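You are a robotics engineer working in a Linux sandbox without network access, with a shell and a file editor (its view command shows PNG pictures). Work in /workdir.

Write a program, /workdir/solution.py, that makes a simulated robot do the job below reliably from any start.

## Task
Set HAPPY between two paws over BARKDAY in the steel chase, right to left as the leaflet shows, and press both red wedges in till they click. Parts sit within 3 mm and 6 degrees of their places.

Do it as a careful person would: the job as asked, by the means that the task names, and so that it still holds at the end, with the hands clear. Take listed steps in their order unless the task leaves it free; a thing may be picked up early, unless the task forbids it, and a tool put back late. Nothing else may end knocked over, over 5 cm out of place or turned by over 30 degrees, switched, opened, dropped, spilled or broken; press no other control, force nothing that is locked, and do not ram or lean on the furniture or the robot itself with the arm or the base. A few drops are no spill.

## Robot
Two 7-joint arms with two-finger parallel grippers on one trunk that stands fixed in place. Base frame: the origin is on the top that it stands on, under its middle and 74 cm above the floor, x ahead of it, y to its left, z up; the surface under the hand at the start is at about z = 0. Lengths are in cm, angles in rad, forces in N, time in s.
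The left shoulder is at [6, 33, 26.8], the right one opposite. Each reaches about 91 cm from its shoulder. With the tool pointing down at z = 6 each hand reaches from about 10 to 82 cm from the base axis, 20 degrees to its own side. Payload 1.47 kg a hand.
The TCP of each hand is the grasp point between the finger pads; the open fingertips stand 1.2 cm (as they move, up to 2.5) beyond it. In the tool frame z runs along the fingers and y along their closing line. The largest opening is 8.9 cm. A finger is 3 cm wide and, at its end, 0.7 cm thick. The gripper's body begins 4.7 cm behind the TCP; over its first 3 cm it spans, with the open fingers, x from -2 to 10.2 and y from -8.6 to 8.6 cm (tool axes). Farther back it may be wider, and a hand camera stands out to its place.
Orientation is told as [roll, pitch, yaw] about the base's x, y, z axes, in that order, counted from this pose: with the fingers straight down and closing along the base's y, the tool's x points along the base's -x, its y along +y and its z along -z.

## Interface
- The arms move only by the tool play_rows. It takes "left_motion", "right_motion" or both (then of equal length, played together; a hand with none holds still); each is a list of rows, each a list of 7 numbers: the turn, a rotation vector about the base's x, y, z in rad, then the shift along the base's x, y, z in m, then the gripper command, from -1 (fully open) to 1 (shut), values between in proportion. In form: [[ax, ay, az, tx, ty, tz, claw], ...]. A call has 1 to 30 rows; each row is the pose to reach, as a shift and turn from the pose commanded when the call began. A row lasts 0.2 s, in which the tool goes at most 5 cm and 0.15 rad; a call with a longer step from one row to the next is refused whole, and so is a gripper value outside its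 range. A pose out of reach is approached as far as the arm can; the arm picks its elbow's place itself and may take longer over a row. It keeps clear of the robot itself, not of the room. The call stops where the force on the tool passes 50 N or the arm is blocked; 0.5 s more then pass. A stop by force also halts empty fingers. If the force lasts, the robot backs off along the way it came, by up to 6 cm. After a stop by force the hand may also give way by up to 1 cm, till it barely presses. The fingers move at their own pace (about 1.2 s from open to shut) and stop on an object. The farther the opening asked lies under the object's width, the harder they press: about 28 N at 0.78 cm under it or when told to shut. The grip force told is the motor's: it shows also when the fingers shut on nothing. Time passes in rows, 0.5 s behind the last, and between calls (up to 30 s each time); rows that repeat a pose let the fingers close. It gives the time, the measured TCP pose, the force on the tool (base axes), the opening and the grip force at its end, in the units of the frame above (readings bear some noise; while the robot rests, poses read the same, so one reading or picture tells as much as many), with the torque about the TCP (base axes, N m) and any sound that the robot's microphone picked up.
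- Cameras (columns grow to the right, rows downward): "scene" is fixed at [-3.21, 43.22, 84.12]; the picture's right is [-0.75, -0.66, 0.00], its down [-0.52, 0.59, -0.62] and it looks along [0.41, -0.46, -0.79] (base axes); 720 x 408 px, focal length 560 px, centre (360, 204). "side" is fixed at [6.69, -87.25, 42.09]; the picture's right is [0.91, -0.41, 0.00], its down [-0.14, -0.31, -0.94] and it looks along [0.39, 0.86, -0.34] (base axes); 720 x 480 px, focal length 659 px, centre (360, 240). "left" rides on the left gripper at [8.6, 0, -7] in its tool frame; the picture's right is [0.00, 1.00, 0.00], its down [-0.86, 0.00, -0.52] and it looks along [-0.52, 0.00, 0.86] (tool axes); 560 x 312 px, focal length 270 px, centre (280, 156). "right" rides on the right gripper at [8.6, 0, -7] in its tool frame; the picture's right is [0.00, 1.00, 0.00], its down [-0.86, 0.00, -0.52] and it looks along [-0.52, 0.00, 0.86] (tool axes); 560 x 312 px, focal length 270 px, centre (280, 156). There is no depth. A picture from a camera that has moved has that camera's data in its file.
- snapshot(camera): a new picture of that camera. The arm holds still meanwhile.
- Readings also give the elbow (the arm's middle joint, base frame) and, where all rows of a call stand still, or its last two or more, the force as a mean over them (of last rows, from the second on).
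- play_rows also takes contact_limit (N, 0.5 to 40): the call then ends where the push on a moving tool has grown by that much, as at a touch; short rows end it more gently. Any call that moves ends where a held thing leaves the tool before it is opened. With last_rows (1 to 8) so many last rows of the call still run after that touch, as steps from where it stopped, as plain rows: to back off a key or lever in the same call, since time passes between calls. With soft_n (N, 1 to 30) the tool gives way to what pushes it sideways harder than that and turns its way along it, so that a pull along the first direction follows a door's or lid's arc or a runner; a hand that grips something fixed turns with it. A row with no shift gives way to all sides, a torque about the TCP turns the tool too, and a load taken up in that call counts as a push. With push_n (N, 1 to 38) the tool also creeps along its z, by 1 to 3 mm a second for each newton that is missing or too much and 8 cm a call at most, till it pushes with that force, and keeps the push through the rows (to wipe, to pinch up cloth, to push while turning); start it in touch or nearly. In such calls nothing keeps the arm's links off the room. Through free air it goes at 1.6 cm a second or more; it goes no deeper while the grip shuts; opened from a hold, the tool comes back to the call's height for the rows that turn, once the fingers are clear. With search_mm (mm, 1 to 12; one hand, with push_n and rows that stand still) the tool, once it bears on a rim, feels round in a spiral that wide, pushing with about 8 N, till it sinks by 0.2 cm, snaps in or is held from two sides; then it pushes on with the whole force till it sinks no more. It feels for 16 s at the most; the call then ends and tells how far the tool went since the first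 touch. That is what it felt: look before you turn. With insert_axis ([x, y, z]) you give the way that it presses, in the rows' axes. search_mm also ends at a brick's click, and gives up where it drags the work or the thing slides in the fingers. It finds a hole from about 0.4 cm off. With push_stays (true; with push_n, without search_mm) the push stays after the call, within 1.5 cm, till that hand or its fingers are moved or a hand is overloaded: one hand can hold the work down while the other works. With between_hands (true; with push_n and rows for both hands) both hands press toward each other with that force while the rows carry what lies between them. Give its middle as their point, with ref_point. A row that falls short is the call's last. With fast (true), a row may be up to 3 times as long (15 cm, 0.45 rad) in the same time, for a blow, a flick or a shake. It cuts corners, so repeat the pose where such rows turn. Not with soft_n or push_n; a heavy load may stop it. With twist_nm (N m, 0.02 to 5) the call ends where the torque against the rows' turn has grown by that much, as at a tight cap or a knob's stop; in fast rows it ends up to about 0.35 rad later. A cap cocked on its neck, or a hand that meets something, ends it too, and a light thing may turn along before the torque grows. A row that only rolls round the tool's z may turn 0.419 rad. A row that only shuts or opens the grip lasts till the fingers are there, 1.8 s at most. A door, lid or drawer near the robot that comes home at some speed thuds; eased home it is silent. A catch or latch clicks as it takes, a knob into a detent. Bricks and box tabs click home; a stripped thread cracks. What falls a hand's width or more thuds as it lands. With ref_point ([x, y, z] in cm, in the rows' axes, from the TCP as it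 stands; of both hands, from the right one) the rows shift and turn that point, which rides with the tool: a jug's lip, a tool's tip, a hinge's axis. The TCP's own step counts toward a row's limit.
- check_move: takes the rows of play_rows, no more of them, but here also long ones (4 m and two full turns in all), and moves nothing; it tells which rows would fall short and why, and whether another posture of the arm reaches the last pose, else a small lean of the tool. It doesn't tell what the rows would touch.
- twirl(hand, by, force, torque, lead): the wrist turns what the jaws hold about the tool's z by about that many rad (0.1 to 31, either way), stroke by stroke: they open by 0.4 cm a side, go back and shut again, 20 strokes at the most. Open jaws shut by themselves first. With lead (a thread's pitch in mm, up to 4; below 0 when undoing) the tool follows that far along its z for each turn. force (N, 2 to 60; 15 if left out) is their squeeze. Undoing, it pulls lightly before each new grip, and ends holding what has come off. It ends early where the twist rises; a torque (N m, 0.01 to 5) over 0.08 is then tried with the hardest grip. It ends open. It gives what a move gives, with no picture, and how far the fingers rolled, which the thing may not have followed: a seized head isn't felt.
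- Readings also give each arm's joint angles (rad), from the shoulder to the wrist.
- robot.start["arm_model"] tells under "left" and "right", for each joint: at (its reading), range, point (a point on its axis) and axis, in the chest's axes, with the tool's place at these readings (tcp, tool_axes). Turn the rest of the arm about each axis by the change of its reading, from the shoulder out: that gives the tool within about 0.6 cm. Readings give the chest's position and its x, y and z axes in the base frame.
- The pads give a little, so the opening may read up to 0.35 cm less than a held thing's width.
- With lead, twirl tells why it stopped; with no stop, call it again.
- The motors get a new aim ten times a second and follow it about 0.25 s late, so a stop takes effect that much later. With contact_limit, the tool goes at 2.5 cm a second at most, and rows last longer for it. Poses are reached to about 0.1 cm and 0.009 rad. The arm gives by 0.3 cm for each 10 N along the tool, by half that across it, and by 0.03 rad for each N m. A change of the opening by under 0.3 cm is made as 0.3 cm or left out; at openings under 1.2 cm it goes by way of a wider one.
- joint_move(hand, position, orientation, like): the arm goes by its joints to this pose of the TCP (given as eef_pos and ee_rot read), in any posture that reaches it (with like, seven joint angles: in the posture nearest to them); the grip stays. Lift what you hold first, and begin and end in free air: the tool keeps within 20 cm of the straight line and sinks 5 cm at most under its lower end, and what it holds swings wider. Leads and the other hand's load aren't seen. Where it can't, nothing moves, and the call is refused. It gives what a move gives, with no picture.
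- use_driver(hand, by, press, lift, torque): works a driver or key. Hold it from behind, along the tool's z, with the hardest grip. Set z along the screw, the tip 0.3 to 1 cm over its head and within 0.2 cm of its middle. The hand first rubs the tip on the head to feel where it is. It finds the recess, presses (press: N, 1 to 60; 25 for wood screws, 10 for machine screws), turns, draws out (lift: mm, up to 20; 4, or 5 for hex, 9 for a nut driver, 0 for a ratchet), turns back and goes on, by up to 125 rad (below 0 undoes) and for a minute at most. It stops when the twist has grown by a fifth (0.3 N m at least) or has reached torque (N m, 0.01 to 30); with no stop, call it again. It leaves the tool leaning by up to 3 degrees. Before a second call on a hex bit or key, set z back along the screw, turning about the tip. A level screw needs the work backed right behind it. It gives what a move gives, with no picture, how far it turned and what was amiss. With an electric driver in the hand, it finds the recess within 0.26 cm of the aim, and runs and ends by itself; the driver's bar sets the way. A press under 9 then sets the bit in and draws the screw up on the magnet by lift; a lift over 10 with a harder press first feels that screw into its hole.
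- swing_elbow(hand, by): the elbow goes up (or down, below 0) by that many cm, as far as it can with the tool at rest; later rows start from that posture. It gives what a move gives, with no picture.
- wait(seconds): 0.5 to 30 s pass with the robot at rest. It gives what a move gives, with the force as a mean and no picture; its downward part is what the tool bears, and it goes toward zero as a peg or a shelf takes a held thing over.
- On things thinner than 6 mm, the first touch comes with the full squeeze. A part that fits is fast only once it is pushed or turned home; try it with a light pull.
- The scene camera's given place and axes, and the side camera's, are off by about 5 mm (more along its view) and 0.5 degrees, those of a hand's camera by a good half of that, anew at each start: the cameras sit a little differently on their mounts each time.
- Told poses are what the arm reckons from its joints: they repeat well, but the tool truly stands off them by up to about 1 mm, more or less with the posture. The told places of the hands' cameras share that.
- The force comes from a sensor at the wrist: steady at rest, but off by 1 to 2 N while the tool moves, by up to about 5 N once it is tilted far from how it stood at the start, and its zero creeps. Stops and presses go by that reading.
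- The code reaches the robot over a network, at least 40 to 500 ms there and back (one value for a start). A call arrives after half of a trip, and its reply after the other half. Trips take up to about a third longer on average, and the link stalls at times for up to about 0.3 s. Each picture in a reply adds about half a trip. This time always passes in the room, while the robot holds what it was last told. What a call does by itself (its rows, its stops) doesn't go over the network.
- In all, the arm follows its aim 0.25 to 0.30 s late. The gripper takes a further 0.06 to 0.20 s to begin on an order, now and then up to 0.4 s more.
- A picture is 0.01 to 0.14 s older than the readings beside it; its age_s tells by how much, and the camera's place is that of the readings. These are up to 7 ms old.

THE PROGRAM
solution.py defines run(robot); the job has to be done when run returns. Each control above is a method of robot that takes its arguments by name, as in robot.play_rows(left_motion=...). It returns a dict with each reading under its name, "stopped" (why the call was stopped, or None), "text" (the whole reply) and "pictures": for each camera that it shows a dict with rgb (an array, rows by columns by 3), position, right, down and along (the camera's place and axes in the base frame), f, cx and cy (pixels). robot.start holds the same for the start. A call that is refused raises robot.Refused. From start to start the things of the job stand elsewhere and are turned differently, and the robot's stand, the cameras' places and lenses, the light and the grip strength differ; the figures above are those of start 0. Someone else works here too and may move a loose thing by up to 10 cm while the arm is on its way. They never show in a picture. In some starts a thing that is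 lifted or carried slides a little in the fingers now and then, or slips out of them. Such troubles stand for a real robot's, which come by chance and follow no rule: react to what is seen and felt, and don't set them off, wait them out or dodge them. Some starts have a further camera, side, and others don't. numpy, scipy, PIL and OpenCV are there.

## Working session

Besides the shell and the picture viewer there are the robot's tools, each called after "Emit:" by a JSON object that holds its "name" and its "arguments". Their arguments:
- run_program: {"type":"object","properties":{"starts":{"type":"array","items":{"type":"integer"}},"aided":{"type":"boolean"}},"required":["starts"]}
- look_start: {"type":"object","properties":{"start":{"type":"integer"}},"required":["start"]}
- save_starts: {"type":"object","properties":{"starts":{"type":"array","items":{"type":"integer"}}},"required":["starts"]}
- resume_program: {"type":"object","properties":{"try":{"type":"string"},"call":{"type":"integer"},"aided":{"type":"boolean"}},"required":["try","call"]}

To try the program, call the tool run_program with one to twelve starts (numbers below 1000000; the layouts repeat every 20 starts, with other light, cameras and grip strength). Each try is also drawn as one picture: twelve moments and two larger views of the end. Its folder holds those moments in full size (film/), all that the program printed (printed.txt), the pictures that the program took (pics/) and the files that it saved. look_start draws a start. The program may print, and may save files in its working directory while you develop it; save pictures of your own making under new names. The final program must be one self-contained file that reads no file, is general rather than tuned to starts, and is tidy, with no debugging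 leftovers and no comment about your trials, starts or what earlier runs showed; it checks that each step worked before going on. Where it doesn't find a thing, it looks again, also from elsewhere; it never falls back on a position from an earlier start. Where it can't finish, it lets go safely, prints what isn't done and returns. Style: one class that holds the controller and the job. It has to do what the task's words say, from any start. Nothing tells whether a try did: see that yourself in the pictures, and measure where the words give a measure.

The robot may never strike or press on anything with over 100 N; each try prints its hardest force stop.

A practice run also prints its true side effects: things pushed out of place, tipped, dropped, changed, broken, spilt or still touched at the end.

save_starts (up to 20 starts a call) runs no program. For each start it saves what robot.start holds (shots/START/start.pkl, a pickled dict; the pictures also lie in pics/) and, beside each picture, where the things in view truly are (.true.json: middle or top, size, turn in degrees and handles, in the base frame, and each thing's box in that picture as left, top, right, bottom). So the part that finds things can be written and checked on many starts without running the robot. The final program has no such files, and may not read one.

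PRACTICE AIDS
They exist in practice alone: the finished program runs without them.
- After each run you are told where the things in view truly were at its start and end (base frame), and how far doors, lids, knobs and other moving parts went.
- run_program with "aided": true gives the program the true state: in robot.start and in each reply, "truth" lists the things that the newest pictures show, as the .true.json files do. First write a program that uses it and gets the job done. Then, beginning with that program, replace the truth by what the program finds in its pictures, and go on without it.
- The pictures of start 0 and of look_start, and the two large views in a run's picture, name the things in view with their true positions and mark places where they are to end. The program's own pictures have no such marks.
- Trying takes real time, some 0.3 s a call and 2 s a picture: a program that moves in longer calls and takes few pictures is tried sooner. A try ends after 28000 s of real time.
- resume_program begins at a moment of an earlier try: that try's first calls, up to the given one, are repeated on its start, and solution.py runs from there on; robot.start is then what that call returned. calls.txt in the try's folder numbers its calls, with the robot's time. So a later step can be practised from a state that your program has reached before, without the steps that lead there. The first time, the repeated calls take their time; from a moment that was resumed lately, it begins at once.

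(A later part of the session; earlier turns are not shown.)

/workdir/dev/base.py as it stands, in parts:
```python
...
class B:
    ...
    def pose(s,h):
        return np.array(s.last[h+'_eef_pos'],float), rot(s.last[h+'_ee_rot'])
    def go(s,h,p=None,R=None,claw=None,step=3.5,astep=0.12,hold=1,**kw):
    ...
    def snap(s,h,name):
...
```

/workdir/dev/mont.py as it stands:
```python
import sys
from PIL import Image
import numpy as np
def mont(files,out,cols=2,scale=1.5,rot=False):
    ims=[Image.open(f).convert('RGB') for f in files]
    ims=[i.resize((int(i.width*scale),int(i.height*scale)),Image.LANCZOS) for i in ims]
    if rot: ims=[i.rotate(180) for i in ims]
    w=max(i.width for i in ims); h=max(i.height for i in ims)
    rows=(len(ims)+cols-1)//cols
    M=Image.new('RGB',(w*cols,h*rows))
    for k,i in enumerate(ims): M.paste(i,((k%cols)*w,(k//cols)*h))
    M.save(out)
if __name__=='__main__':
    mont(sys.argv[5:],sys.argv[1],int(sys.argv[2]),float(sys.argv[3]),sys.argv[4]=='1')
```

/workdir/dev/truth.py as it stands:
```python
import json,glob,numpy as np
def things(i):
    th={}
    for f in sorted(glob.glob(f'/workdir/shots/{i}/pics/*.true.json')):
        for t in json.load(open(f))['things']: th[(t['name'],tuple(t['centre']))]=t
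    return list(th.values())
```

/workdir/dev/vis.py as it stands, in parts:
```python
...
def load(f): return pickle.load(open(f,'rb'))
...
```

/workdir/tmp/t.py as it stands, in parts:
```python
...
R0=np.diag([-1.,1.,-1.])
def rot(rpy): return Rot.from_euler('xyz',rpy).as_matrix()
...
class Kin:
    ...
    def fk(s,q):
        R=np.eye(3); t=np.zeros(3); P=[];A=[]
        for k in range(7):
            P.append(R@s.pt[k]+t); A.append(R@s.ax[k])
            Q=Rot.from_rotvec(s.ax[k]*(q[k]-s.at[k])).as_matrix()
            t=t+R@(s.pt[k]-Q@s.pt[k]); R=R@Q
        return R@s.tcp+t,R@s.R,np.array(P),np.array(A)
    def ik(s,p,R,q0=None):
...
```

```bash
cd /workdir; cat dev/base.py dev/kin.py dev/truth.py > tmp/t.py; cat >> tmp/t.py <<'EOF'
np.set_printoptions(precision=2,suppress=True,linewidth=160)
st=pickle.load(open('shots/0/start.pkl','rb'))
k=Kin(st,'right')
def ik5(p,R,q,j5):
    Rt=R@R0; q=np.array(q,float)
    for it in range(200):
        pp,RR,P,A=k.fk(q)
        e=np.r_[(p-pp)/30,Rot.from_matrix(Rt@RR.T).as_rotvec(),j5-q[4]]
        J=np.vstack([np.cross(A,pp-P).T/30,A.T,np.eye(7)[4]])
        d=np.linalg.solve(J.T@J+1e-4*np.eye(7),J.T@e)
        q+=d*min(1,0.2/np.abs(d).max())
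        if np.abs(e).max()<1e-5: break
    return q,np.abs(e).max()
for r in (12,14,16,18,20):
  for z in (5.5,):
    p=np.array([6+r,-33,z]); R=rot([0,0,3.14])
    q=k.ik(p+[8,0,0],R)[0]
    for j5 in np.arange(0,3.1,0.3):
        q,e=ik5(p,R,q,j5); P=k.fk(q)[2]
        print(r,z,q,round(e,4),'elbow',P[3],'wrist',P[5])
EOF
python3 tmp/t.py; python3 -c "
import pickle
from PIL import Image
import numpy as np
L=[pickle.load(open(f'shots/{i}/start.pkl','rb'))['pictures']['side']['rgb'] for i in (12,7,3,4)]
Image.fromarray(np.vstack([np.hstack(L[:2]),np.hstack(L[2:])])).save('tmp/m.png')"
```

```text
12 5.5 [-0.   -2.1   0.    3.5  -0.    1.75  0.  ] 0.0 elbow [-21.9  -32.99  16.42] wrist [ 10.41 -33.    30.19]
12 5.5 [ 0.05 -2.09  0.34  3.49  0.3   1.75 -0.06] 0.0 elbow [-22.   -32.67  16.69] wrist [ 10.43 -32.51  30.19]
12 5.5 [ 0.07 -2.04  0.67  3.48  0.6   1.77 -0.14] 0.0 elbow [-22.17 -31.67  17.26] wrist [ 10.49 -31.93  30.19]
12 5.5 [ 0.03 -2.    0.99  3.46  0.9   1.82 -0.24] 0.0 elbow [-21.92 -29.39  17.12] wrist [ 10.63 -31.18  30.19]
12 5.5 [-0.07 -2.06  1.33  3.42  1.2   1.98 -0.37] 0.0 elbow [-20.   -26.07  14.07] wrist [ 10.92 -30.27  30.19]
12 5.5 [-0.13 -2.3   1.73  3.4   1.5   2.31 -0.47] 0.0 elbow [-14.42 -25.18   6.6 ] wrist [ 11.24 -29.56  30.19]
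12 5.5 [ 0.02 -2.5   2.17  3.41  1.8   2.61 -0.43] 0.0 elbow [ -9.24 -28.91   1.56] wrist [ 11.09 -29.86  30.19]
12 5.5 [ 0.14 -2.5   2.48  3.44  2.1   2.7  -0.3 ] 0.0 elbow [ -8.58 -31.82   0.88] wrist [ 10.75 -30.77  30.19]
12 5.5 [ 0.16 -2.44  2.69  3.47  2.4   2.71 -0.18] 0.0 elbow [ -9.57 -33.16   1.43] wrist [ 10.54 -31.61  30.19]
12 5.5 [ 0.11 -2.38  2.88  3.49  2.7   2.7  -0.1 ] 0.0 elbow [-10.64 -33.48   2.12] wrist [ 10.45 -32.25  30.19]
12 5.5 [ 0.04 -2.35  3.06  3.49  3.    2.7  -0.03] 0.0 elbow [-11.25 -33.22   2.54] wrist [ 10.42 -32.78  30.19]
14 5.5 [-0.   -1.41  0.    3.39 -0.    1.17  0.  ] 0.0 elbow [-22.12 -32.99  36.58] wrist [ 12.41 -33.    30.19]
14 5.5 [-0.05 -1.41  0.28  3.39  0.3   1.18 -0.12] 0.0 elbow [-22.05 -30.13  36.36] wrist [ 12.47 -32.07  30.19]
14 5.5 [-0.13 -1.43  0.57  3.37  0.6   1.24 -0.25] 0.0 elbow [-21.79 -26.65  35.39] wrist [ 12.66 -31.09  30.19]
14 5.5 [-0.25 -1.5   0.88  3.34  0.9   1.37 -0.4 ] 0.0 elbow [-21.1  -22.    32.37] wrist [ 13.03 -30.01  30.19]
14 5.5 [-0.42 -1.73  1.22  3.31  1.2   1.67 -0.57] 0.0 elbow [-18.7  -16.61  24.01] wrist [ 13.63 -28.88  30.19]
14 5.5 [-0.53 -2.27  1.61  3.27  1.5   2.26 -0.7 ] 0.0 elbow [-10.58 -17.08   7.89] wrist [ 14.23 -28.08  30.19]
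14 5.5 [-0.32 -2.69  2.1   3.29  1.8   2.74 -0.65] 0.0 elbow [ -2.52 -25.41  -0.69] wrist [ 13.95 -28.42  30.19]
14 5.5 [-0.04 -2.76  2.52  3.33  2.1   2.89 -0.48] 0.0 elbow [ -0.86 -29.63  -1.96] wrist [ 13.28 -29.48  30.19]
14 5.5 [ 0.06 -2.74  2.77  3.36  2.4   2.93 -0.32] 0.0 elbow [ -1.06 -31.49  -2.08] wrist [ 12.8  -30.6   30.19]
14 5.5 [ 0.06 -2.71  2.93  3.38  2.7   2.94 -0.18] 0.0 elbow [ -1.52 -32.39  -1.99] wrist [ 12.54 -31.62  30.19]
14 5.5 [ 0.02 -2.7   3.08  3.39  3.    2.95 -0.06] 0.0 elbow [ -1.82 -32.85  -1.92] wrist [ 12.43 -32.57  30.19]
16 5.5 [-0.   -1.07  0.    3.31  0.    0.9   0.  ] 0.0 elbow [-17.23 -32.99  45.43] wrist [ 14.41 -33.    30.19]
16 5.5 [-0.09 -1.08  0.27  3.31  0.3   0.92 -0.15] 0.0 elbow [-17.19 -29.42  45.13] wrist [ 14.5  -31.87  30.19]
16 5.5 [-0.21 -1.11  0.55  3.29  0.6   0.98 -0.31] 0.0 elbow [-17.09 -25.19  43.9 ] wrist [ 14.77 -30.71  30.19]
16 5.5 [-0.38 -1.21  0.86  3.26  0.9   1.13 -0.48] 0.0 elbow [-16.84 -19.6   40.42] wrist [ 15.27 -29.49  30.19]
16 5.5 [-0.59 -1.5   1.19  3.22  1.2   1.47 -0.67] 0.0 elbow [-15.42 -12.7   30.74] wrist [ 16.04 -28.3   30.19]
16 5.5 [-0.76 -2.18  1.53  3.19  1.5   2.18 -0.81] 0.0 elbow [ -7.98 -12.63  10.19] wrist [ 16.78 -27.5   30.19]
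16 5.5 [-0.6  -2.74  1.94  3.2   1.8   2.75 -0.75] 0.0 elbow [  0.64 -23.44  -0.87] wrist [ 16.45 -27.83  30.19]
16 5.5 [-0.25 -2.86  2.41  3.24  2.1   2.92 -0.57] 0.0 elbow [  2.57 -28.54  -2.43] wrist [ 15.6  -28.92  30.19]
16 5.5 [-0.05 -2.86  2.73  3.28  2.4   2.98 -0.38] 0.0 elbow [  2.61 -30.76  -2.69] wrist [ 14.97 -30.14  30.19]
16 5.5 [ 0.01 -2.84  2.93  3.3   2.7   3.   -0.22] 0.0 elbow [  2.32 -31.96  -2.72] wrist [ 14.6  -31.33  30.19]
16 5.5 [ 0.01 -2.83  3.08  3.31  3.    3.01 -0.07] 0.0 elbow [  2.12 -32.71  -2.71] wrist [ 14.43 -32.47  30.19]
18 5.5 [-0.   -0.85  0.    3.25 -0.    0.74  0.  ] 0.0 elbow [-12.49 -32.99  50.15] wrist [ 16.41 -33.    30.19]
18 5.5 [-0.13 -0.86  0.27  3.24  0.3   0.76 -0.17] 0.0 elbow [-12.48 -29.16  49.83] wrist [ 16.52 -31.74  30.19]
18 5.5 [-0.29 -0.89  0.56  3.22  0.6   0.83 -0.34] 0.0 elbow [-12.49 -24.66  48.61] wrist [ 16.85 -30.46  30.19]
18 5.5 [-0.49 -1.01  0.88  3.19  0.9   0.98 -0.53] 0.0 elbow [-12.51 -18.64  45.18] wrist [ 17.45 -29.16  30.19]
18 5.5 [-0.72 -1.34  1.2   3.15  1.2   1.34 -0.73] 0.0 elbow [-11.86 -10.78  35.41] wrist [ 18.33 -27.96  30.19]
18 5.5 [-0.91 -2.09  1.48  3.11  1.5   2.09 -0.87] 0.0 elbow [-5.73 -9.51 12.77] wrist [ 19.13 -27.18  30.19]
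18 5.5 [-0.84 -2.73  1.77  3.13  1.8   2.73 -0.81] 0.0 elbow [  2.71 -21.55  -0.47] wrist [ 18.78 -27.5   30.19]
18 5.5 [-0.52 -2.91  2.2   3.17  2.1   2.92 -0.62] 0.0 elbow [  4.83 -27.48  -2.42] wrist [ 17.84 -28.58  30.19]
18 5.5 [-0.21 -2.94  2.61  3.21  2.4   2.99 -0.43] 0.0 elbow [  5.05 -30.1   -2.81] wrist [ 17.1  -29.85  30.19]
18 5.5 [-0.06 -2.93  2.88  3.23  2.7   3.01 -0.25] 0.0 elbow [  4.89 -31.58  -2.91] wrist [ 16.65 -31.14  30.19]
18 5.5 [-0.01 -2.92  3.07  3.24  3.    3.02 -0.08] 0.0 elbow [  4.74 -32.59  -2.93] wrist [ 16.44 -32.41  30.19]
20 5.5 [-0.   -0.68  0.    3.18  0.    0.65  0.  ] 0.0 elbow [ -8.41 -32.99  52.86] wrist [ 18.41 -33.    30.19]
20 5.5 [-0.17 -0.69  0.29  3.17  0.3   0.67 -0.18] 0.0 elbow [ -8.42 -29.05  52.56] wrist [ 18.54 -31.64  30.19]
20 5.5 [-0.36 -0.74  0.59  3.15  0.6   0.73 -0.37] 0.0 elbow [ -8.48 -24.42  51.37] wrist [ 18.92 -30.28  30.19]
20 5.5 [-0.59 -0.87  0.91  3.12  0.9   0.89 -0.56] 0.0 elbow [ -8.66 -18.21  48.09] wrist [ 19.59 -28.94  30.19]
20 5.5 [-0.83 -1.22  1.22  3.08  1.2   1.24 -0.77] 0.0 elbow [-8.47 -9.8  38.59] wrist [ 20.54 -27.73  30.19]
20 5.5 [-1.02 -2.    1.45  3.04  1.5   2.   -0.91] 0.0 elbow [-3.59 -7.28 15.28] wrist [ 21.37 -26.99  30.19]
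20 5.5 [-1.04 -2.7   1.63  3.06  1.8   2.68 -0.85] 0.0 elbow [  4.3  -19.67   0.24] wrist [ 21.   -27.29  30.19]
20 5.5 [-0.83 -2.92  1.94  3.1   2.1   2.91 -0.66] 0.0 elbow [  6.59 -26.38  -2.21] wrist [ 20.01 -28.34  30.19]
20 5.5 [-0.48 -2.99  2.38  3.14  2.4   2.98 -0.46] 0.0 elbow [  6.95 -29.43  -2.73] wrist [ 19.2  -29.64  30.19]
20 5.5 [-0.2  -2.99  2.76  3.16  2.7   3.01 -0.27] 0.0 elbow [  6.88 -31.2   -2.9 ] wrist [ 18.68 -31.    30.19]
20 5.5 [-0.05 -2.99  3.03  3.18  3.    3.03 -0.08] 0.0 elbow [  6.79 -32.47  -2.95] wrist [ 18.44 -32.36  30.19]
```

View /workdir/tmp/m.png

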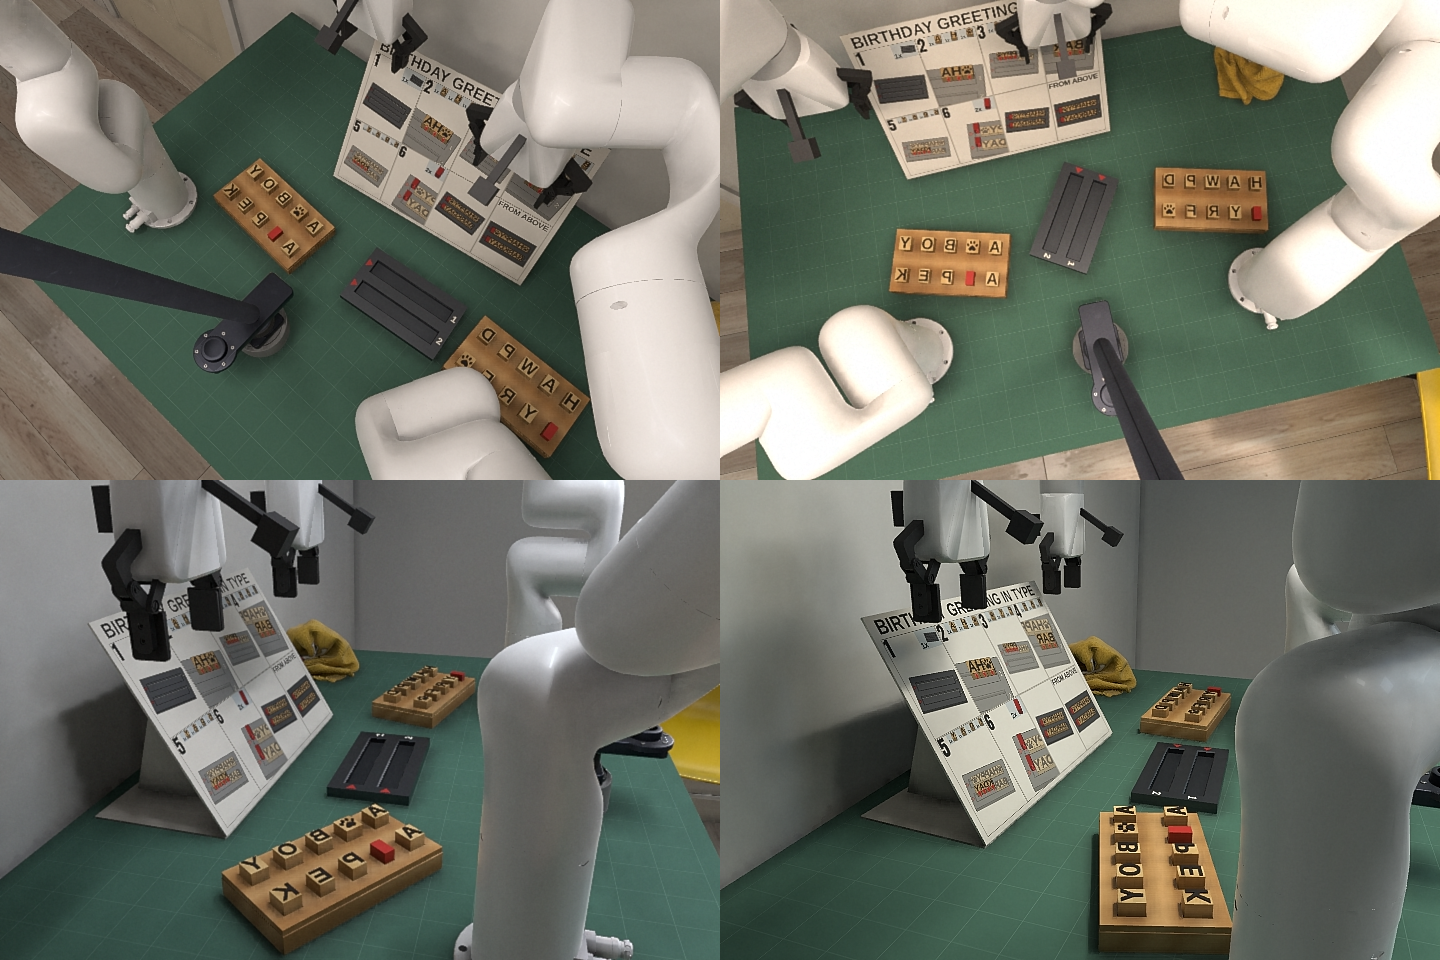

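```bash
cd /workdir; cat > dev/ex2.py <<'EOF'
np.set_printoptions(precision=3,suppress=True,linewidth=160)
def run(robot):
    b=B(robot); h='right'; k=Kin(robot.start,h)
    def show(tag):
        o=b.last; print(tag,'t',o['time'],o[h+'_eef_pos'],o[h+'_ee_rot'],'F',o[h+'_ft_force'],'T',o[h+'_torque'],'op',o[h+'_opening'],o[h+'_grasp_force'],o['stopped'],[l for l in o['text'].split('\n') if not l.startswith(('left','right','chest','time'))])
    def cl(op): return 1-2*op/8.9
    def fine(p,R,n=2):
        for i in range(n):
            b.go(h,p,R); print('   err',np.array(b.last[h+'_eef_pos'])-p, Rot.from_matrix(b.pose(h)[1]@R.T).as_rotvec())
    cy=np.radians(79.4); C=np.array([37.1,-5.5,0]); Rc=rot([0,0,cy])
    R=rot([0,0,cy]); p=C+[0,0,14]
    q,e=k.ik(p,R); print(q)
    b.last=robot.joint_move(hand=h,position=list(p),orientation=[0,0,cy],like=list(q)); show('jm'); print(b.last['text'])
    fine(p,R,3)
    for op in (0,1.2,2.3,3.2,4.0,6):
        b.go(h,C+Rc@[0,-(4.8-op/2-.35),5.5],R,claw=cl(op),hold=7); show(f'op{op}')
        b.snap(h,f'op{op}')
        b.go(h,C+Rc@[0,-(4.8-op/2-.35),3.0],R,step=0.15,contact_limit=3,hold=0); show('touch')
        b.last=robot.wait(seconds=0.5); show('wait')
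        b.go(h,C+Rc@[0,-(4.8-op/2-.35),5.5],R)
    # pick the paw of the right case
    ty=np.radians(-69); Rt=rot([0,0,ty+np.pi]); P=np.array([31.3,-26.3,0])+rot([0,0,ty])@[-0.45,0,0]
    b.go(h,C+[0,0,10],R,claw=cl(3.6))
    b.go(h,P+[0,0,10],Rt); fine(P+[0,0,10],Rt); b.snap(h,'pre')
    b.go(h,P+[0,0,5.95],Rt,step=0.5,contact_limit=6); show('down'); fine(P+[0,0,5.95],Rt,1); b.snap(h,'around')
    b.go(h,claw=1,hold=0); show('grip'); b.snap(h,'grip')
    b.go(h,P+[0,0,10],Rt,step=1); show('lift'); b.snap(h,'lift')
    print([t for t in b.r.snapshot(camera=h)['truth'] if 'paw' in t['name']])
    R=rot([0,0,cy]); b.go(h,C+[0,0,10],rot([0,0,cy+1.57+0.8])); show('carry'); 
    b.go(h,C+[0,0,10],rot([0,0,cy+np.pi])); show('carry'); R=rot([0,0,cy+np.pi])
    print(b.last['text'])
EOF
cat dev/base.py dev/kin.py dev/ex2.py > solution.py
```

```text
(no output)
```

Emit:
{"name": "run_program", "arguments": {"starts": [0], "aided": true}}

```text
start 0: the program ran to its end; ended at 94 s after 49 calls; force stops 0; side effects: type paw0 is still touched; picture: runs/004_start0/film.png
truly, at the start (base frame, cm): steel type chase middle [37.1, -5.5, 0.9], turned 79.0 degrees; paw print type middle [36.2, 15.2, 3.6], turned -92.0 degrees; letter h type middle [43.0, -39.8, 3.6], turned -69.0 degrees; letter a type middle [36.0, 11.0, 3.6], turned -92.0 degrees; letter p type middle [30.3, 19.7, 3.6], turned -92.0 degrees; letter p type middle [38.4, -28.0, 3.6], turned -69.0 degrees; letter y type middle [36.7, 27.8, 3.6], turned -92.0 degrees; paw print type middle [31.3, -26.3, 3.6], turned -69.0 degrees; letter b type middle [36.3, 19.4, 3.6], turned -92.0 degrees; letter a type middle [30.0, 11.3, 3.6], turned -92.0 degrees; letter r type middle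 [34.4, -34.1, 3.6], turned -69.0 degrees; letter k type middle [30.7, 28.1, 3.6], turned -92.0 degrees; letter d type middle [36.9, -24.1, 3.6], turned -69.0 degrees; letter a type middle [41.5, -35.8, 3.6], turned -69.0 degrees; letter y type middle [35.9, -38.0, 3.6], turned -69.0 degrees; red locking wedge middle [30.2, 15.5, 3.5], turned -92.0 degrees
truly, at the end (base frame, cm): steel type chase middle [37.1, -5.5, 0.9], turned 79.0 degrees; paw print type middle [36.2, 15.2, 3.6], turned -92.0 degrees; letter h type middle [43.0, -39.8, 3.6], turned -69.0 degrees; letter a type middle [36.0, 11.0, 3.6], turned -92.0 degrees; letter p type middle [30.3, 19.7, 3.6], turned -92.0 degrees; letter p type middle [38.4, -28.0, 3.6], turned -69.0 degrees; letter y type middle [36.7, 27.8, 3.6], turned -92.0 degrees; paw print type middle [37.2, -5.1, 7.6], turned 79.0 degrees; letter b type middle [36.3, 19.4, 3.6], turned -92.0 degrees; letter a type middle [30.0, 11.3, 3.6], turned -92.0 degrees; letter r type middle [34.4, -34.1, 3.6], turned -69.0 degrees; letter k type middle [30.7, 28.1, 3.6], turned -92.0 degrees; letter d type middle [36.9, -24.1, 3.6], turned -69.0 degrees; letter a type middle [41.5, -35.8, 3.6], turned -69.0 degrees; letter y type middle [35.9, -38.0, 3.6], turned -69.0 degrees; red locking wedge middle [30.2, 15.5, 3.5], turned -92.0 degrees
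 0.0, 1.381] F [0.3, -0.5, 0.8] T [0.07, 0.04, 0.01] op 3.99 0.2 None []
op6 t 60.8 [38.51, -5.81, 5.47] [0.002, 0.001, 1.389] F [0.3, -0.4, 0.2] T [0.06, 0.06, 0.0] op 6.01 0.0 None []
touch t 65.3 [38.55, -5.79, 3.8] [-0.004, -0.004, 1.381] F [-0.3, -0.2, 0.9] T [0.02, 0.02, -0.01] op 6.01 0.1 stopped in row 14 (right hand): the force on the tool changed by as much as was asked; the commanded pose now lies on the row's line, as far along as the tool got ["stopped in row 14 (right hand): the force on the tool changed by as much as was asked; the commanded pose now lies on the row's line, as far along as the tool got"]
wait t 66.7 [38.56, -5.79, 3.8] [-0.004, -0.004, 1.381] F [0.0, -0.2, 0.5] T [0.02, 0.04, -0.01] op 6.01 0.1 None []
   err [ 0.071  0.08  -0.02 ] [-0.003  0.001 -0.   ]
   err [-0.019 -0.    -0.01 ] [-0.002 -0.001 -0.   ]
down t 78.8 [31.1, -25.94, 6.04] [0.002, 0.002, 1.937] F [0.2, -0.1, 0.1] T [0.02, 0.06, 0.0] op 3.59 0.1 None []
   err [ 0.051  0.02  -0.05 ] [-0.003  0.001 -0.   ]
grip t 82.5 [31.19, -25.86, 5.9] [-0.007, -0.002, 1.937] F [0.1, -0.2, 0.1] T [0.03, 0.03, 0.0] op 2.52 27.3 None []
lift t 85.5 [31.14, -25.87, 9.99] [0.008, -0.004, 1.938] F [0.1, -0.2, -0.1] T [0.03, 0.03, 0.01] op 2.52 27.8 None []
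[{'name': 'paw print type', 'centre': [36.2, 15.2, 3.6], 'size': [2.3, 2.5, 2.3], 'yaw': -92.0, 'tilt': 0, 'foot_top_z': [2.4, 4.7]}, {'name': 'paw print type', 'centre': [31.3, -26.3, 7.7], 'size': [2.3, 2.5, 2.3], 'yaw': -69.0, 'tilt': 1, 'foot_top_z': [6.5, 8.8]}]
carry t 91.3 [37.09, -5.48, 10.04] [-0.002, 0.005, -2.529] F [0.2, -0.1, -0.1] T [0.02, 0.04, 0.0] op 2.52 27.6 None []
carry t 93.9 [37.1, -5.56, 9.98] [-0.004, -0.003, -1.756] F [0.0, -0.2, -0.1] T [0.03, 0.01, 0.0] op 2.52 27.8 None []
time: 93.9
left_eef_pos: [46.2, 31.58, 26.03]
left_ee_rot: [0.0, -0.002, 0.0]
left_ft_force: [0.0, 0.1, -0.2]
left_torque: [-0.01, 0.0, 0.0]
left_opening: 8.88
left_grasp_force: 0.1
left_joint angles: [1.288, -0.572, -1.04, 2.178, -0.504, 1.311, -2.674]
left_elbow: [6.6, 47.4, 52.91]
right_eef_pos: [37.1, -5.56, 9.98]
right_ee_rot: [-0.004, -0.003, -1.756]
right_ft_force: [0.0, -0.2, -0.1]
right_torque: [0.03, 0.01, 0.0]
right_opening: 2.52
right_grasp_force: 27.8
right_joint angles: [0.998, 0.028, -0.276, 2.416, 0.014, 0.703, -0.674]
right_elbow: [10.41, -28.82, 55.91]
right joints allow a turn about the tool's z of: [3.665, -2.269]
chest position: [0.0, 0.0, 26.81]
chest axes: [[1.0, 0.0, 0.0], [0.0, 1.0, 0.0], [0.0, 0.0, 1.0]]
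```

```bash
cd /workdir; R=runs/004_start0; cut -c1-150 $R/printed.txt | head -52;  python3 dev/mont.py tmp/m.png 3 1.1 1 $R/op0.png $R/op2.3.png $R/op4.0.png $R/pre.png $R/around.png $R/grip.png $R/lift.png
```

```text
[ 0.724 -0.057 -0.     2.378 -0.     0.821  2.48 ]
jm t 6.5 [37.04, -5.5, 13.99] [-0.002, 0.003, 1.384] F [0.2, -0.1, -0.1] T [0.03, 0.03, 0.0] op 8.88 0.0 None []
time: 6.5
left_eef_pos: [46.2, 31.58, 26.03]
left_ee_rot: [0.0, -0.002, 0.0]
left_ft_force: [0.0, -0.1, -0.2]
left_torque: [0.01, 0.0, 0.0]
left_opening: 8.88
left_grasp_force: 0.1
left_joint angles: [1.29, -0.572, -1.042, 2.178, -0.504, 1.311, -2.674]
left_elbow: [6.6, 47.4, 52.91]
right_eef_pos: [37.04, -5.5, 13.99]
right_ee_rot: [-0.002, 0.003, 1.384]
right_ft_force: [0.2, -0.1, -0.1]
right_torque: [0.03, 0.03, 0.0]
right_opening: 8.88
right_grasp_force: 0.0
right_joint angles: [0.663, -0.056, 0.063, 2.377, 0.0, 0.824, 2.484]
right_elbow: [8.6, -30.5, 56.41]
chest position: [0.0, 0.0, 26.81]
chest axes: [[1.0, 0.0, 0.0], [0.0, 1.0, 0.0], [0.0, 0.0, 1.0]]
   err [0.07 0.05 0.  ] [ 0.003  0.005 -0.002]
   err [ 0.02 -0.09 -0.02] [ 0.002 -0.007  0.   ]
   err [-0.05  0.02 -0.02] [-0.004 -0.001  0.   ]
op0 t 13.6 [41.47, -6.28, 5.55] [0.007, -0.002, 1.393] F [0.0, -0.1, 0.1] T [0.01, 0.01, 0.01] op 0.0 20.7 None []
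touch t 17.8 [41.51, -6.28, 4.13] [0.007, 0.0, 1.384] F [0.0, -0.2, 0.3] T [0.01, 0.04, 0.01] op 0.0 20.5 stopped in row 13 (right hand): the force on
wait t 19.2 [41.51, -6.28, 4.13] [0.007, -0.002, 1.384] F [0.1, -0.2, -0.1] T [0.02, 0.04, 0.01] op 0.0 20.8 None []
op1.2 t 23.2 [40.81, -6.26, 5.51] [-0.005, -0.004, 1.384] F [0.2, -0.3, -0.3] T [0.04, 0.03, 0.01] op 1.2 0.0 None []
touch t 27.1 [40.91, -6.19, 4.17] [-0.005, -0.002, 1.384] F [-0.3, -0.3, 0.4] T [0.01, -0.01, 0.0] op 1.2 0.0 stopped in row 11 (right hand): the forc
wait t 28.5 [40.91, -6.19, 4.17] [-0.005, -0.004, 1.384] F [0.1, -0.2, 0.0] T [0.03, 0.02, 0.01] op 1.2 0.0 None []
op2.3 t 32.4 [40.36, -6.12, 5.5] [0.007, -0.002, 1.384] F [0.2, -0.4, -0.2] T [0.07, 0.04, 0.0] op 2.29 0.1 None []
touch t 36.4 [40.31, -6.07, 4.21] [0.0, 0.005, 1.384] F [-0.3, -0.5, 0.6] T [0.02, 0.0, 0.0] op 2.29 0.0 stopped in row 11 (right hand): the force on 
wait t 37.8 [40.33, -6.06, 4.21] [0.0, 0.005, 1.384] F [-0.1, -0.1, 0.2] T [0.01, -0.01, 0.0] op 2.29 0.0 None []
op3.2 t 41.8 [39.92, -6.12, 5.48] [0.004, 0.004, 1.384] F [0.2, -0.3, 0.3] T [0.05, 0.03, 0.0] op 3.19 0.1 None []
touch t 45.9 [39.95, -6.03, 4.18] [0.0, -0.002, 1.386] F [0.0, -0.7, 0.8] T [0.05, 0.05, 0.01] op 3.19 0.0 stopped in row 12 (right hand): the force o
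wait t 47.3 [39.95, -6.02, 4.19] [-0.002, -0.002, 1.384] F [0.0, -0.5, 0.4] T [0.06, 0.04, 0.0] op 3.19 0.1 None []
op4.0 t 51.3 [39.52, -5.95, 5.56] [0.0, 0.0, 1.39] F [0.2, -0.3, 0.1] T [0.05, 0.04, 0.0] op 3.99 0.1 None []
touch t 55.4 [39.5, -5.98, 4.09] [0.0, 0.0, 1.381] F [0.4, -0.5, 0.7] T [0.07, 0.06, 0.01] op 3.99 0.3 stopped in row 12 (right hand): the force on th
wait t 56.8 [39.5, -5.98, 4.09] [0.0, 0.0, 1.381] F [0.3, -0.5, 0.8] T [0.07, 0.04, 0.01] op 3.99 0.2 None []
op6 t 60.8 [38.51, -5.81, 5.47] [0.002, 0.001, 1.389] F [0.3, -0.4, 0.2] T [0.06, 0.06, 0.0] op 6.01 0.0 None []
touch t 65.3 [38.55, -5.79, 3.8] [-0.004, -0.004, 1.381] F [-0.3, -0.2, 0.9] T [0.02, 0.02, -0.01] op 6.01 0.1 stopped in row 14 (right hand): the for
wait t 66.7 [38.56, -5.79, 3.8] [-0.004, -0.004, 1.381] F [0.0, -0.2, 0.5] T [0.02, 0.04, -0.01] op 6.01 0.1 None []
   err [ 0.071  0.08  -0.02 ] [-0.003  0.001 -0.   ]
   err [-0.019 -0.    -0.01 ] [-0.002 -0.001 -0.   ]
down t 78.8 [31.1, -25.94, 6.04] [0.002, 0.002, 1.937] F [0.2, -0.1, 0.1] T [0.02, 0.06, 0.0] op 3.59 0.1 None []
   err [ 0.051  0.02  -0.05 ] [-0.003  0.001 -0.   ]
grip t 82.5 [31.19, -25.86, 5.9] [-0.007, -0.002, 1.937] F [0.1, -0.2, 0.1] T [0.03, 0.03, 0.0] op 2.52 27.3 None []
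lift t 85.5 [31.14, -25.87, 9.99] [0.008, -0.004, 1.938] F [0.1, -0.2, -0.1] T [0.03, 0.03, 0.01] op 2.52 27.8 None []
[{'name': 'paw print type', 'centre': [36.2, 15.2, 3.6], 'size': [2.3, 2.5, 2.3], 'yaw': -92.0, 'tilt': 0, 'foot_top_z': [2.4, 4.7]}, {'name': 'paw pr
carry t 91.3 [37.09, -5.48, 10.04] [-0.002, 0.005, -2.529] F [0.2, -0.1, -0.1] T [0.02, 0.04, 0.0] op 2.52 27.6 None []
carry t 93.9 [37.1, -5.56, 9.98] [-0.004, -0.003, -1.756] F [0.0, -0.2, -0.1] T [0.03, 0.01, 0.0] op 2.52 27.8 None []
time: 93.9
```

View /workdir/tmp/m.png

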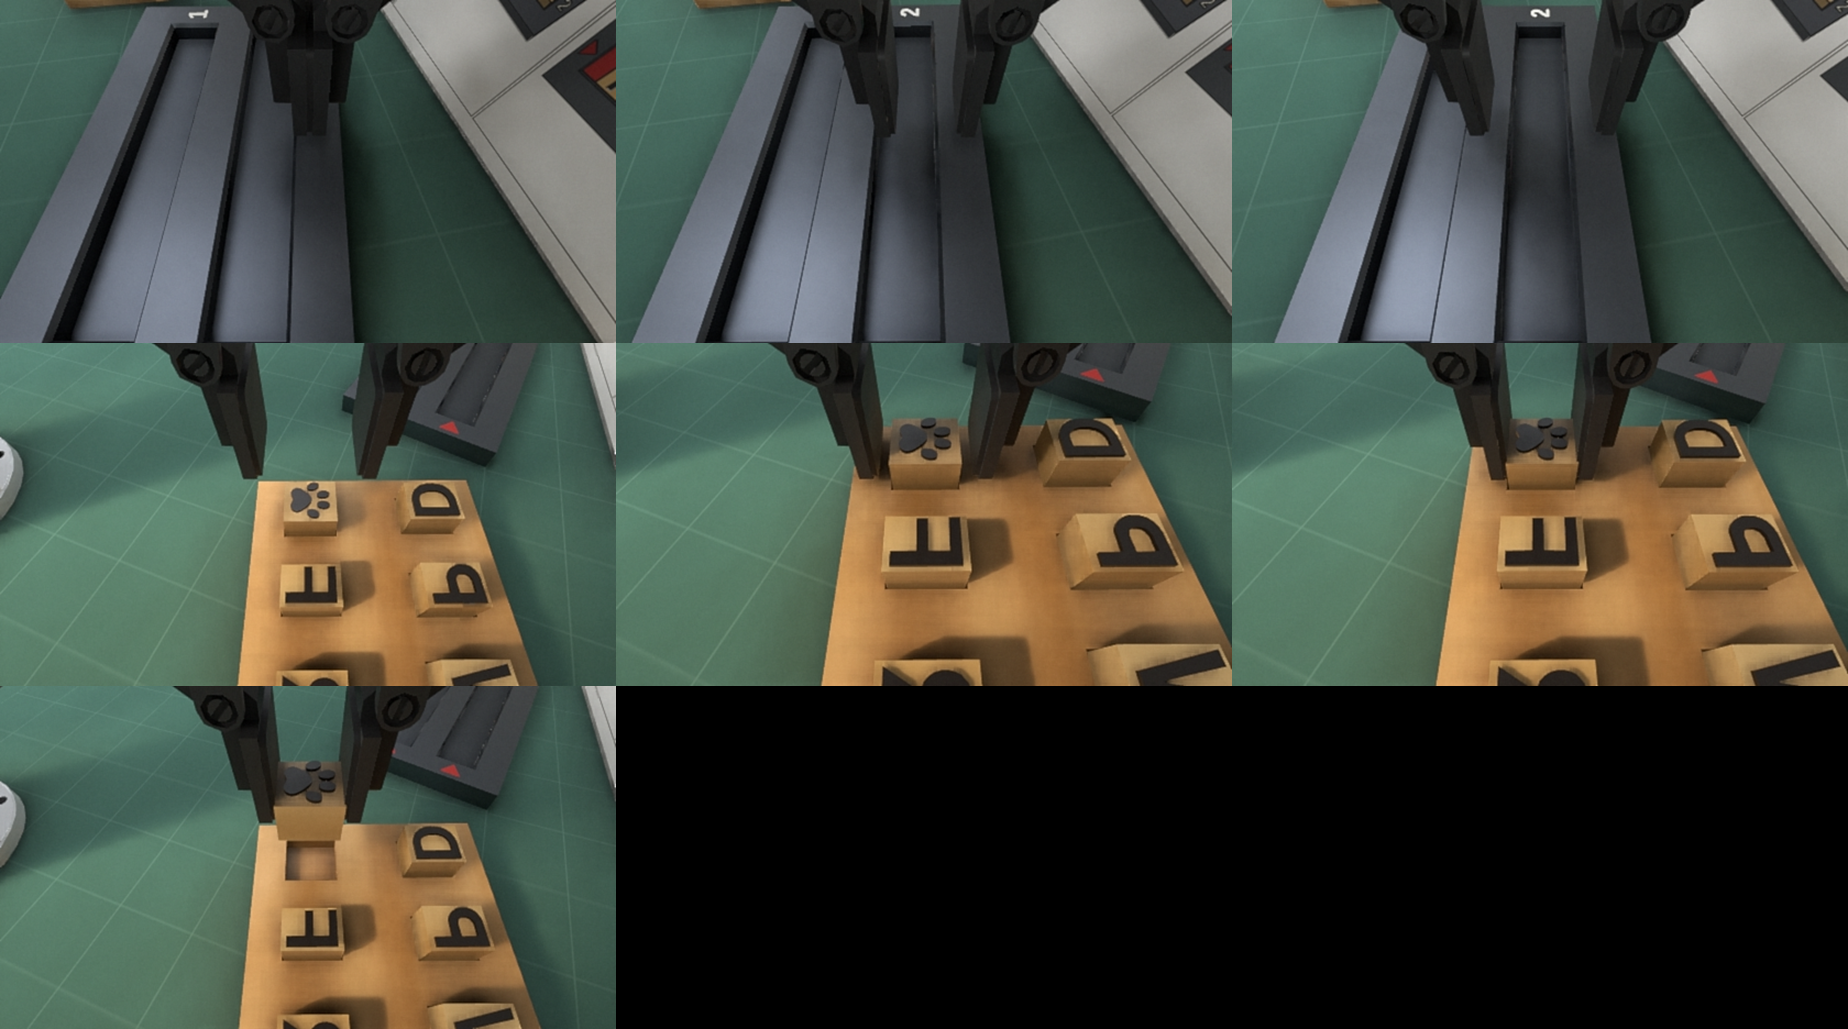

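```bash
cd /workdir; cat > dev/ex3.py <<'EOF'
np.set_printoptions(precision=3,suppress=True,linewidth=160)
def run(robot):
    b=B(robot); h='right'; b.claw[h]=1
    cy=np.radians(79.4); C=np.array([37.1,-5.5,0]); Rc=rot([0,0,cy])
    def show(tag):
        o=b.last; print(tag,'t',o['time'],Rc.T@(np.array(o[h+'_eef_pos'])-C),o[h+'_ee_rot'],'F',Rc.T@o[h+'_ft_force'],'T',Rc.T@o[h+'_torque'],'op',o[h+'_opening'],o[h+'_grasp_force'],(o['stopped'] or '')[:30])
    def rel(d,n=1,hold=1,**kw):
        d=Rc@np.array(d,float)/100
        rows=[[0,0,0,*map(float,d*k/n),1] for k in range(1,n+1)]; rows+=[rows[-1]]*hold
        b.last=robot.play_rows(right_motion=rows,**kw)
    for i in range(4): rel([0,0,0]); show('zero'); print(b.last['right_joint angles'])
    for i in range(8): rel([0,0.03,0]); show('y+.03')
    for i in range(6): rel([0,0,-0.03]); show('z-.03')
    for i in range(3):
        rel([0,2,0]); show('y+2'); rel([0,-2,0]); show('y-2')
    R=rot([0,0,cy+np.pi])
    b.go(h,C+Rc@[5.5,2.42,5.6],R); show('above'); b.snap(h,'above')
    rel([0,0,-1.8],n=18,contact_limit=5); show('down'); b.snap(h,'down')
    rel([0,0,0.15]); show('up')
    for sg in (1,-1):
        for i in range(6): rel([0,0.06*sg,0],hold=2); show('side')
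        rel([0,-0.36*sg,0],hold=2); show('back')
    rel([2,0,0],n=20,contact_limit=4); show('end'); b.snap(h,'end')
    for i in range(4): rel([0.05,0,0],hold=2); show('push')
    print([t for t in b.r.snapshot(camera=h)['truth'] if 'paw' in t['name'] or 'chase' in t['name']])
EOF
cat dev/base.py dev/kin.py dev/ex3.py > solution.py
```

```text
(no output)
```

Emit:
{"name": "resume_program", "arguments": {"try": "004_start0", "call": 49, "aided": true}}

```text
start 0: the program ran to its end; ended at 170 s after 50 calls; force stops 0; side effects: type paw0 is still touched; picture: runs/005_start0/film.png
truly, at the start (base frame, cm): steel type chase middle [37.1, -5.5, 0.9], turned 79.0 degrees; paw print type middle [36.2, 15.2, 3.6], turned -92.0 degrees; letter h type middle [43.0, -39.8, 3.6], turned -69.0 degrees; letter a type middle [36.0, 11.0, 3.6], turned -92.0 degrees; letter p type middle [30.3, 19.7, 3.6], turned -92.0 degrees; letter p type middle [38.4, -28.0, 3.6], turned -69.0 degrees; letter y type middle [36.7, 27.8, 3.6], turned -92.0 degrees; paw print type middle [31.3, -26.3, 3.6], turned -69.0 degrees; letter b type middle [36.3, 19.4, 3.6], turned -92.0 degrees; letter a type middle [30.0, 11.3, 3.6], turned -92.0 degrees; letter r type middle [34.4, -34.1, 3.6], turned -69.0 degrees; letter k type middle [30.7, 28.1, 3.6], turned -92.0 degrees; letter d type middle [36.9, -24.1, 3.6], turned -69.0 degrees; letter a type middle [41.5, -35.8, 3.6], turned -69.0 degrees; letter y type middle [35.9, -38.0, 3.6], turned -69.0 degrees; red locking wedge middle [30.2, 15.5, 3.5], turned -92.0 degrees
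truly, at the end (base frame, cm): steel type chase middle [37.1, -5.5, 0.9], turned 79.0 degrees; paw print type middle [36.2, 15.2, 3.6], turned -92.0 degrees; letter h type middle [43.0, -39.8, 3.6], turned -69.0 degrees; letter a type middle [36.0, 11.0, 3.6], turned -92.0 degrees; letter p type middle [30.3, 19.7, 3.6], turned -92.0 degrees; letter p type middle [38.4, -28.0, 3.6], turned -69.0 degrees; letter y type middle [36.7, 27.8, 3.6], turned -92.0 degrees; paw print type middle [36.0, 1.8, 2.0], turned 79.0 degrees; letter b type middle [36.3, 19.4, 3.6], turned -92.0 degrees; letter a type middle [30.0, 11.3, 3.6], turned -92.0 degrees; letter r type middle [34.4, -34.1, 3.6], turned -69.0 degrees; letter k type middle [30.7, 28.1, 3.6], turned -92.0 degrees; letter d type middle [36.9, -24.1, 3.6], turned -69.0 degrees; letter a type middle [41.5, -35.8, 3.6], turned -69.0 degrees; letter y type middle [35.9, -38.0, 3.6], turned -69.0 degrees; red locking wedge middle [30.2, 15.5, 3.5], turned -92.0 degrees
2  -0.2  ] T [-0.049 -0.009 -0.02 ] op 2.52 27.4 
side t 141.1 [5.53  2.469 4.4  ] [0.005, 0.002, -1.754] F [-0.044 -3.569 -0.8  ] T [-0.08  -0.005  0.01 ] op 2.52 28.3 
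side t 142.7 [5.53  2.469 4.41 ] [0.007, 0.002, -1.754] F [-0.862 -4.638 -0.8  ] T [-0.145  0.014  0.05 ] op 2.52 27.5 
side t 144.3 [5.528 2.479 4.42 ] [0.009, 0.003, -1.756] F [ 0.809 -5.953 -1.6  ] T [-0.192 -0.005  0.04 ] op 2.52 28.3 
side t 145.8 [5.528 2.479 4.43 ] [0.009, 0.002, -1.756] F [-0.672 -6.739  0.4  ] T [-0.174  0.059  0.06 ] op 2.52 27.6 
back t 147.4 [5.563 2.455 4.33 ] [0.002, 0.002, -1.754] F [ 0.319 -1.161  0.2  ] T [-0.037 -0.017 -0.02 ] op 2.52 28.5 
side t 149.0 [5.466 2.376 4.3  ] [0.0, 0.0, -1.752] F [ 0.025  0.412 -0.3  ] T [-0.023  0.016  0.   ] op 2.52 28.3 
side t 150.6 [5.535 2.389 4.39 ] [-0.001, 0.0, -1.752] F [-0.466  1.947 -0.3  ] T [ 0.053 -0.01  -0.02 ] op 2.52 28.0 
side t 152.2 [5.525 2.387 4.39 ] [-0.001, 0.001, -1.752] F [ 0.388  2.819 -0.3  ] T [ 0.076 -0.026 -0.02 ] op 2.52 28.3 
side t 153.8 [5.537 2.379 4.39 ] [-0.003, 0.0, -1.752] F [-0.699  3.735  0.3  ] T [ 0.088  0.017 -0.03 ] op 2.52 27.7 
side t 155.4 [5.537 2.379 4.39 ] [-0.005, 0.0, -1.753] F [-0.195  4.847  0.4  ] T [ 0.123 -0.007 -0.03 ] op 2.52 28.6 
side t 157.0 [5.537 2.379 4.38 ] [-0.005, 0.0, -1.753] F [-0.293  4.828  0.2  ] T [ 0.119 -0.039 -0.04 ] op 2.52 27.8 
back t 158.5 [5.535 2.389 4.38 ] [0.0, 0.002, -1.754] F [-0.239  1.278 -0.2  ] T [ 0.023 -0.016 -0.01 ] op 2.52 27.6 
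end t 162.3 [6.571 2.451 4.32 ] [0.0, 0.0, -1.753] F [-1.057  0.209 -0.5  ] T [-0.029 -0.006 -0.01 ] op 2.52 27.7 stopped in row 14 (right hand)
push t 164.7 [6.573 2.441 4.34 ] [0.0, 0.0, -1.753] F [-0.897  0.443 -0.3  ] T [-0.028 -0.015  0.   ] op 2.52 27.9 
push t 166.3 [6.583 2.443 4.32 ] [0.0, -0.003, -1.754] F [-3.213  0.314  0.7  ] T [-0.025  0.026  0.   ] op 2.52 28.0 
push t 167.8 [6.583 2.443 4.31 ] [0.0, -0.003, -1.754] F [-3.114  0.333  0.7  ] T [-0.027  0.036  0.   ] op 2.52 28.3 
push t 169.4 [6.583 2.443 4.31 ] [0.0, -0.003, -1.754] F [-2.783  0.191  0.3  ] T [-0.021  0.057  0.02 ] op 2.52 28.0 
[{'name': 'steel type chase', 'centre': [37.1, -5.5, 0.9], 'size': [20.0, 11.6, 1.7], 'yaw': 79.0, 'tilt': 0, 'foot_top_z': [0.0, 1.7]}, {'name': 'paw print type', 'centre': [36.2, 15.2, 3.6], 'size': [2.3, 2.5, 2.3], 'yaw': -92.0, 'tilt': 0, 'foot_top_z': [2.4, 4.7]}, {'name': 'paw print type', 'centre': [36.0, 1.8, 2.0], 'size': [2.3, 2.5, 2.3], 'yaw': 79.0, 'tilt': 0, 'foot_top_z': [0.8, 3.2]}]
```

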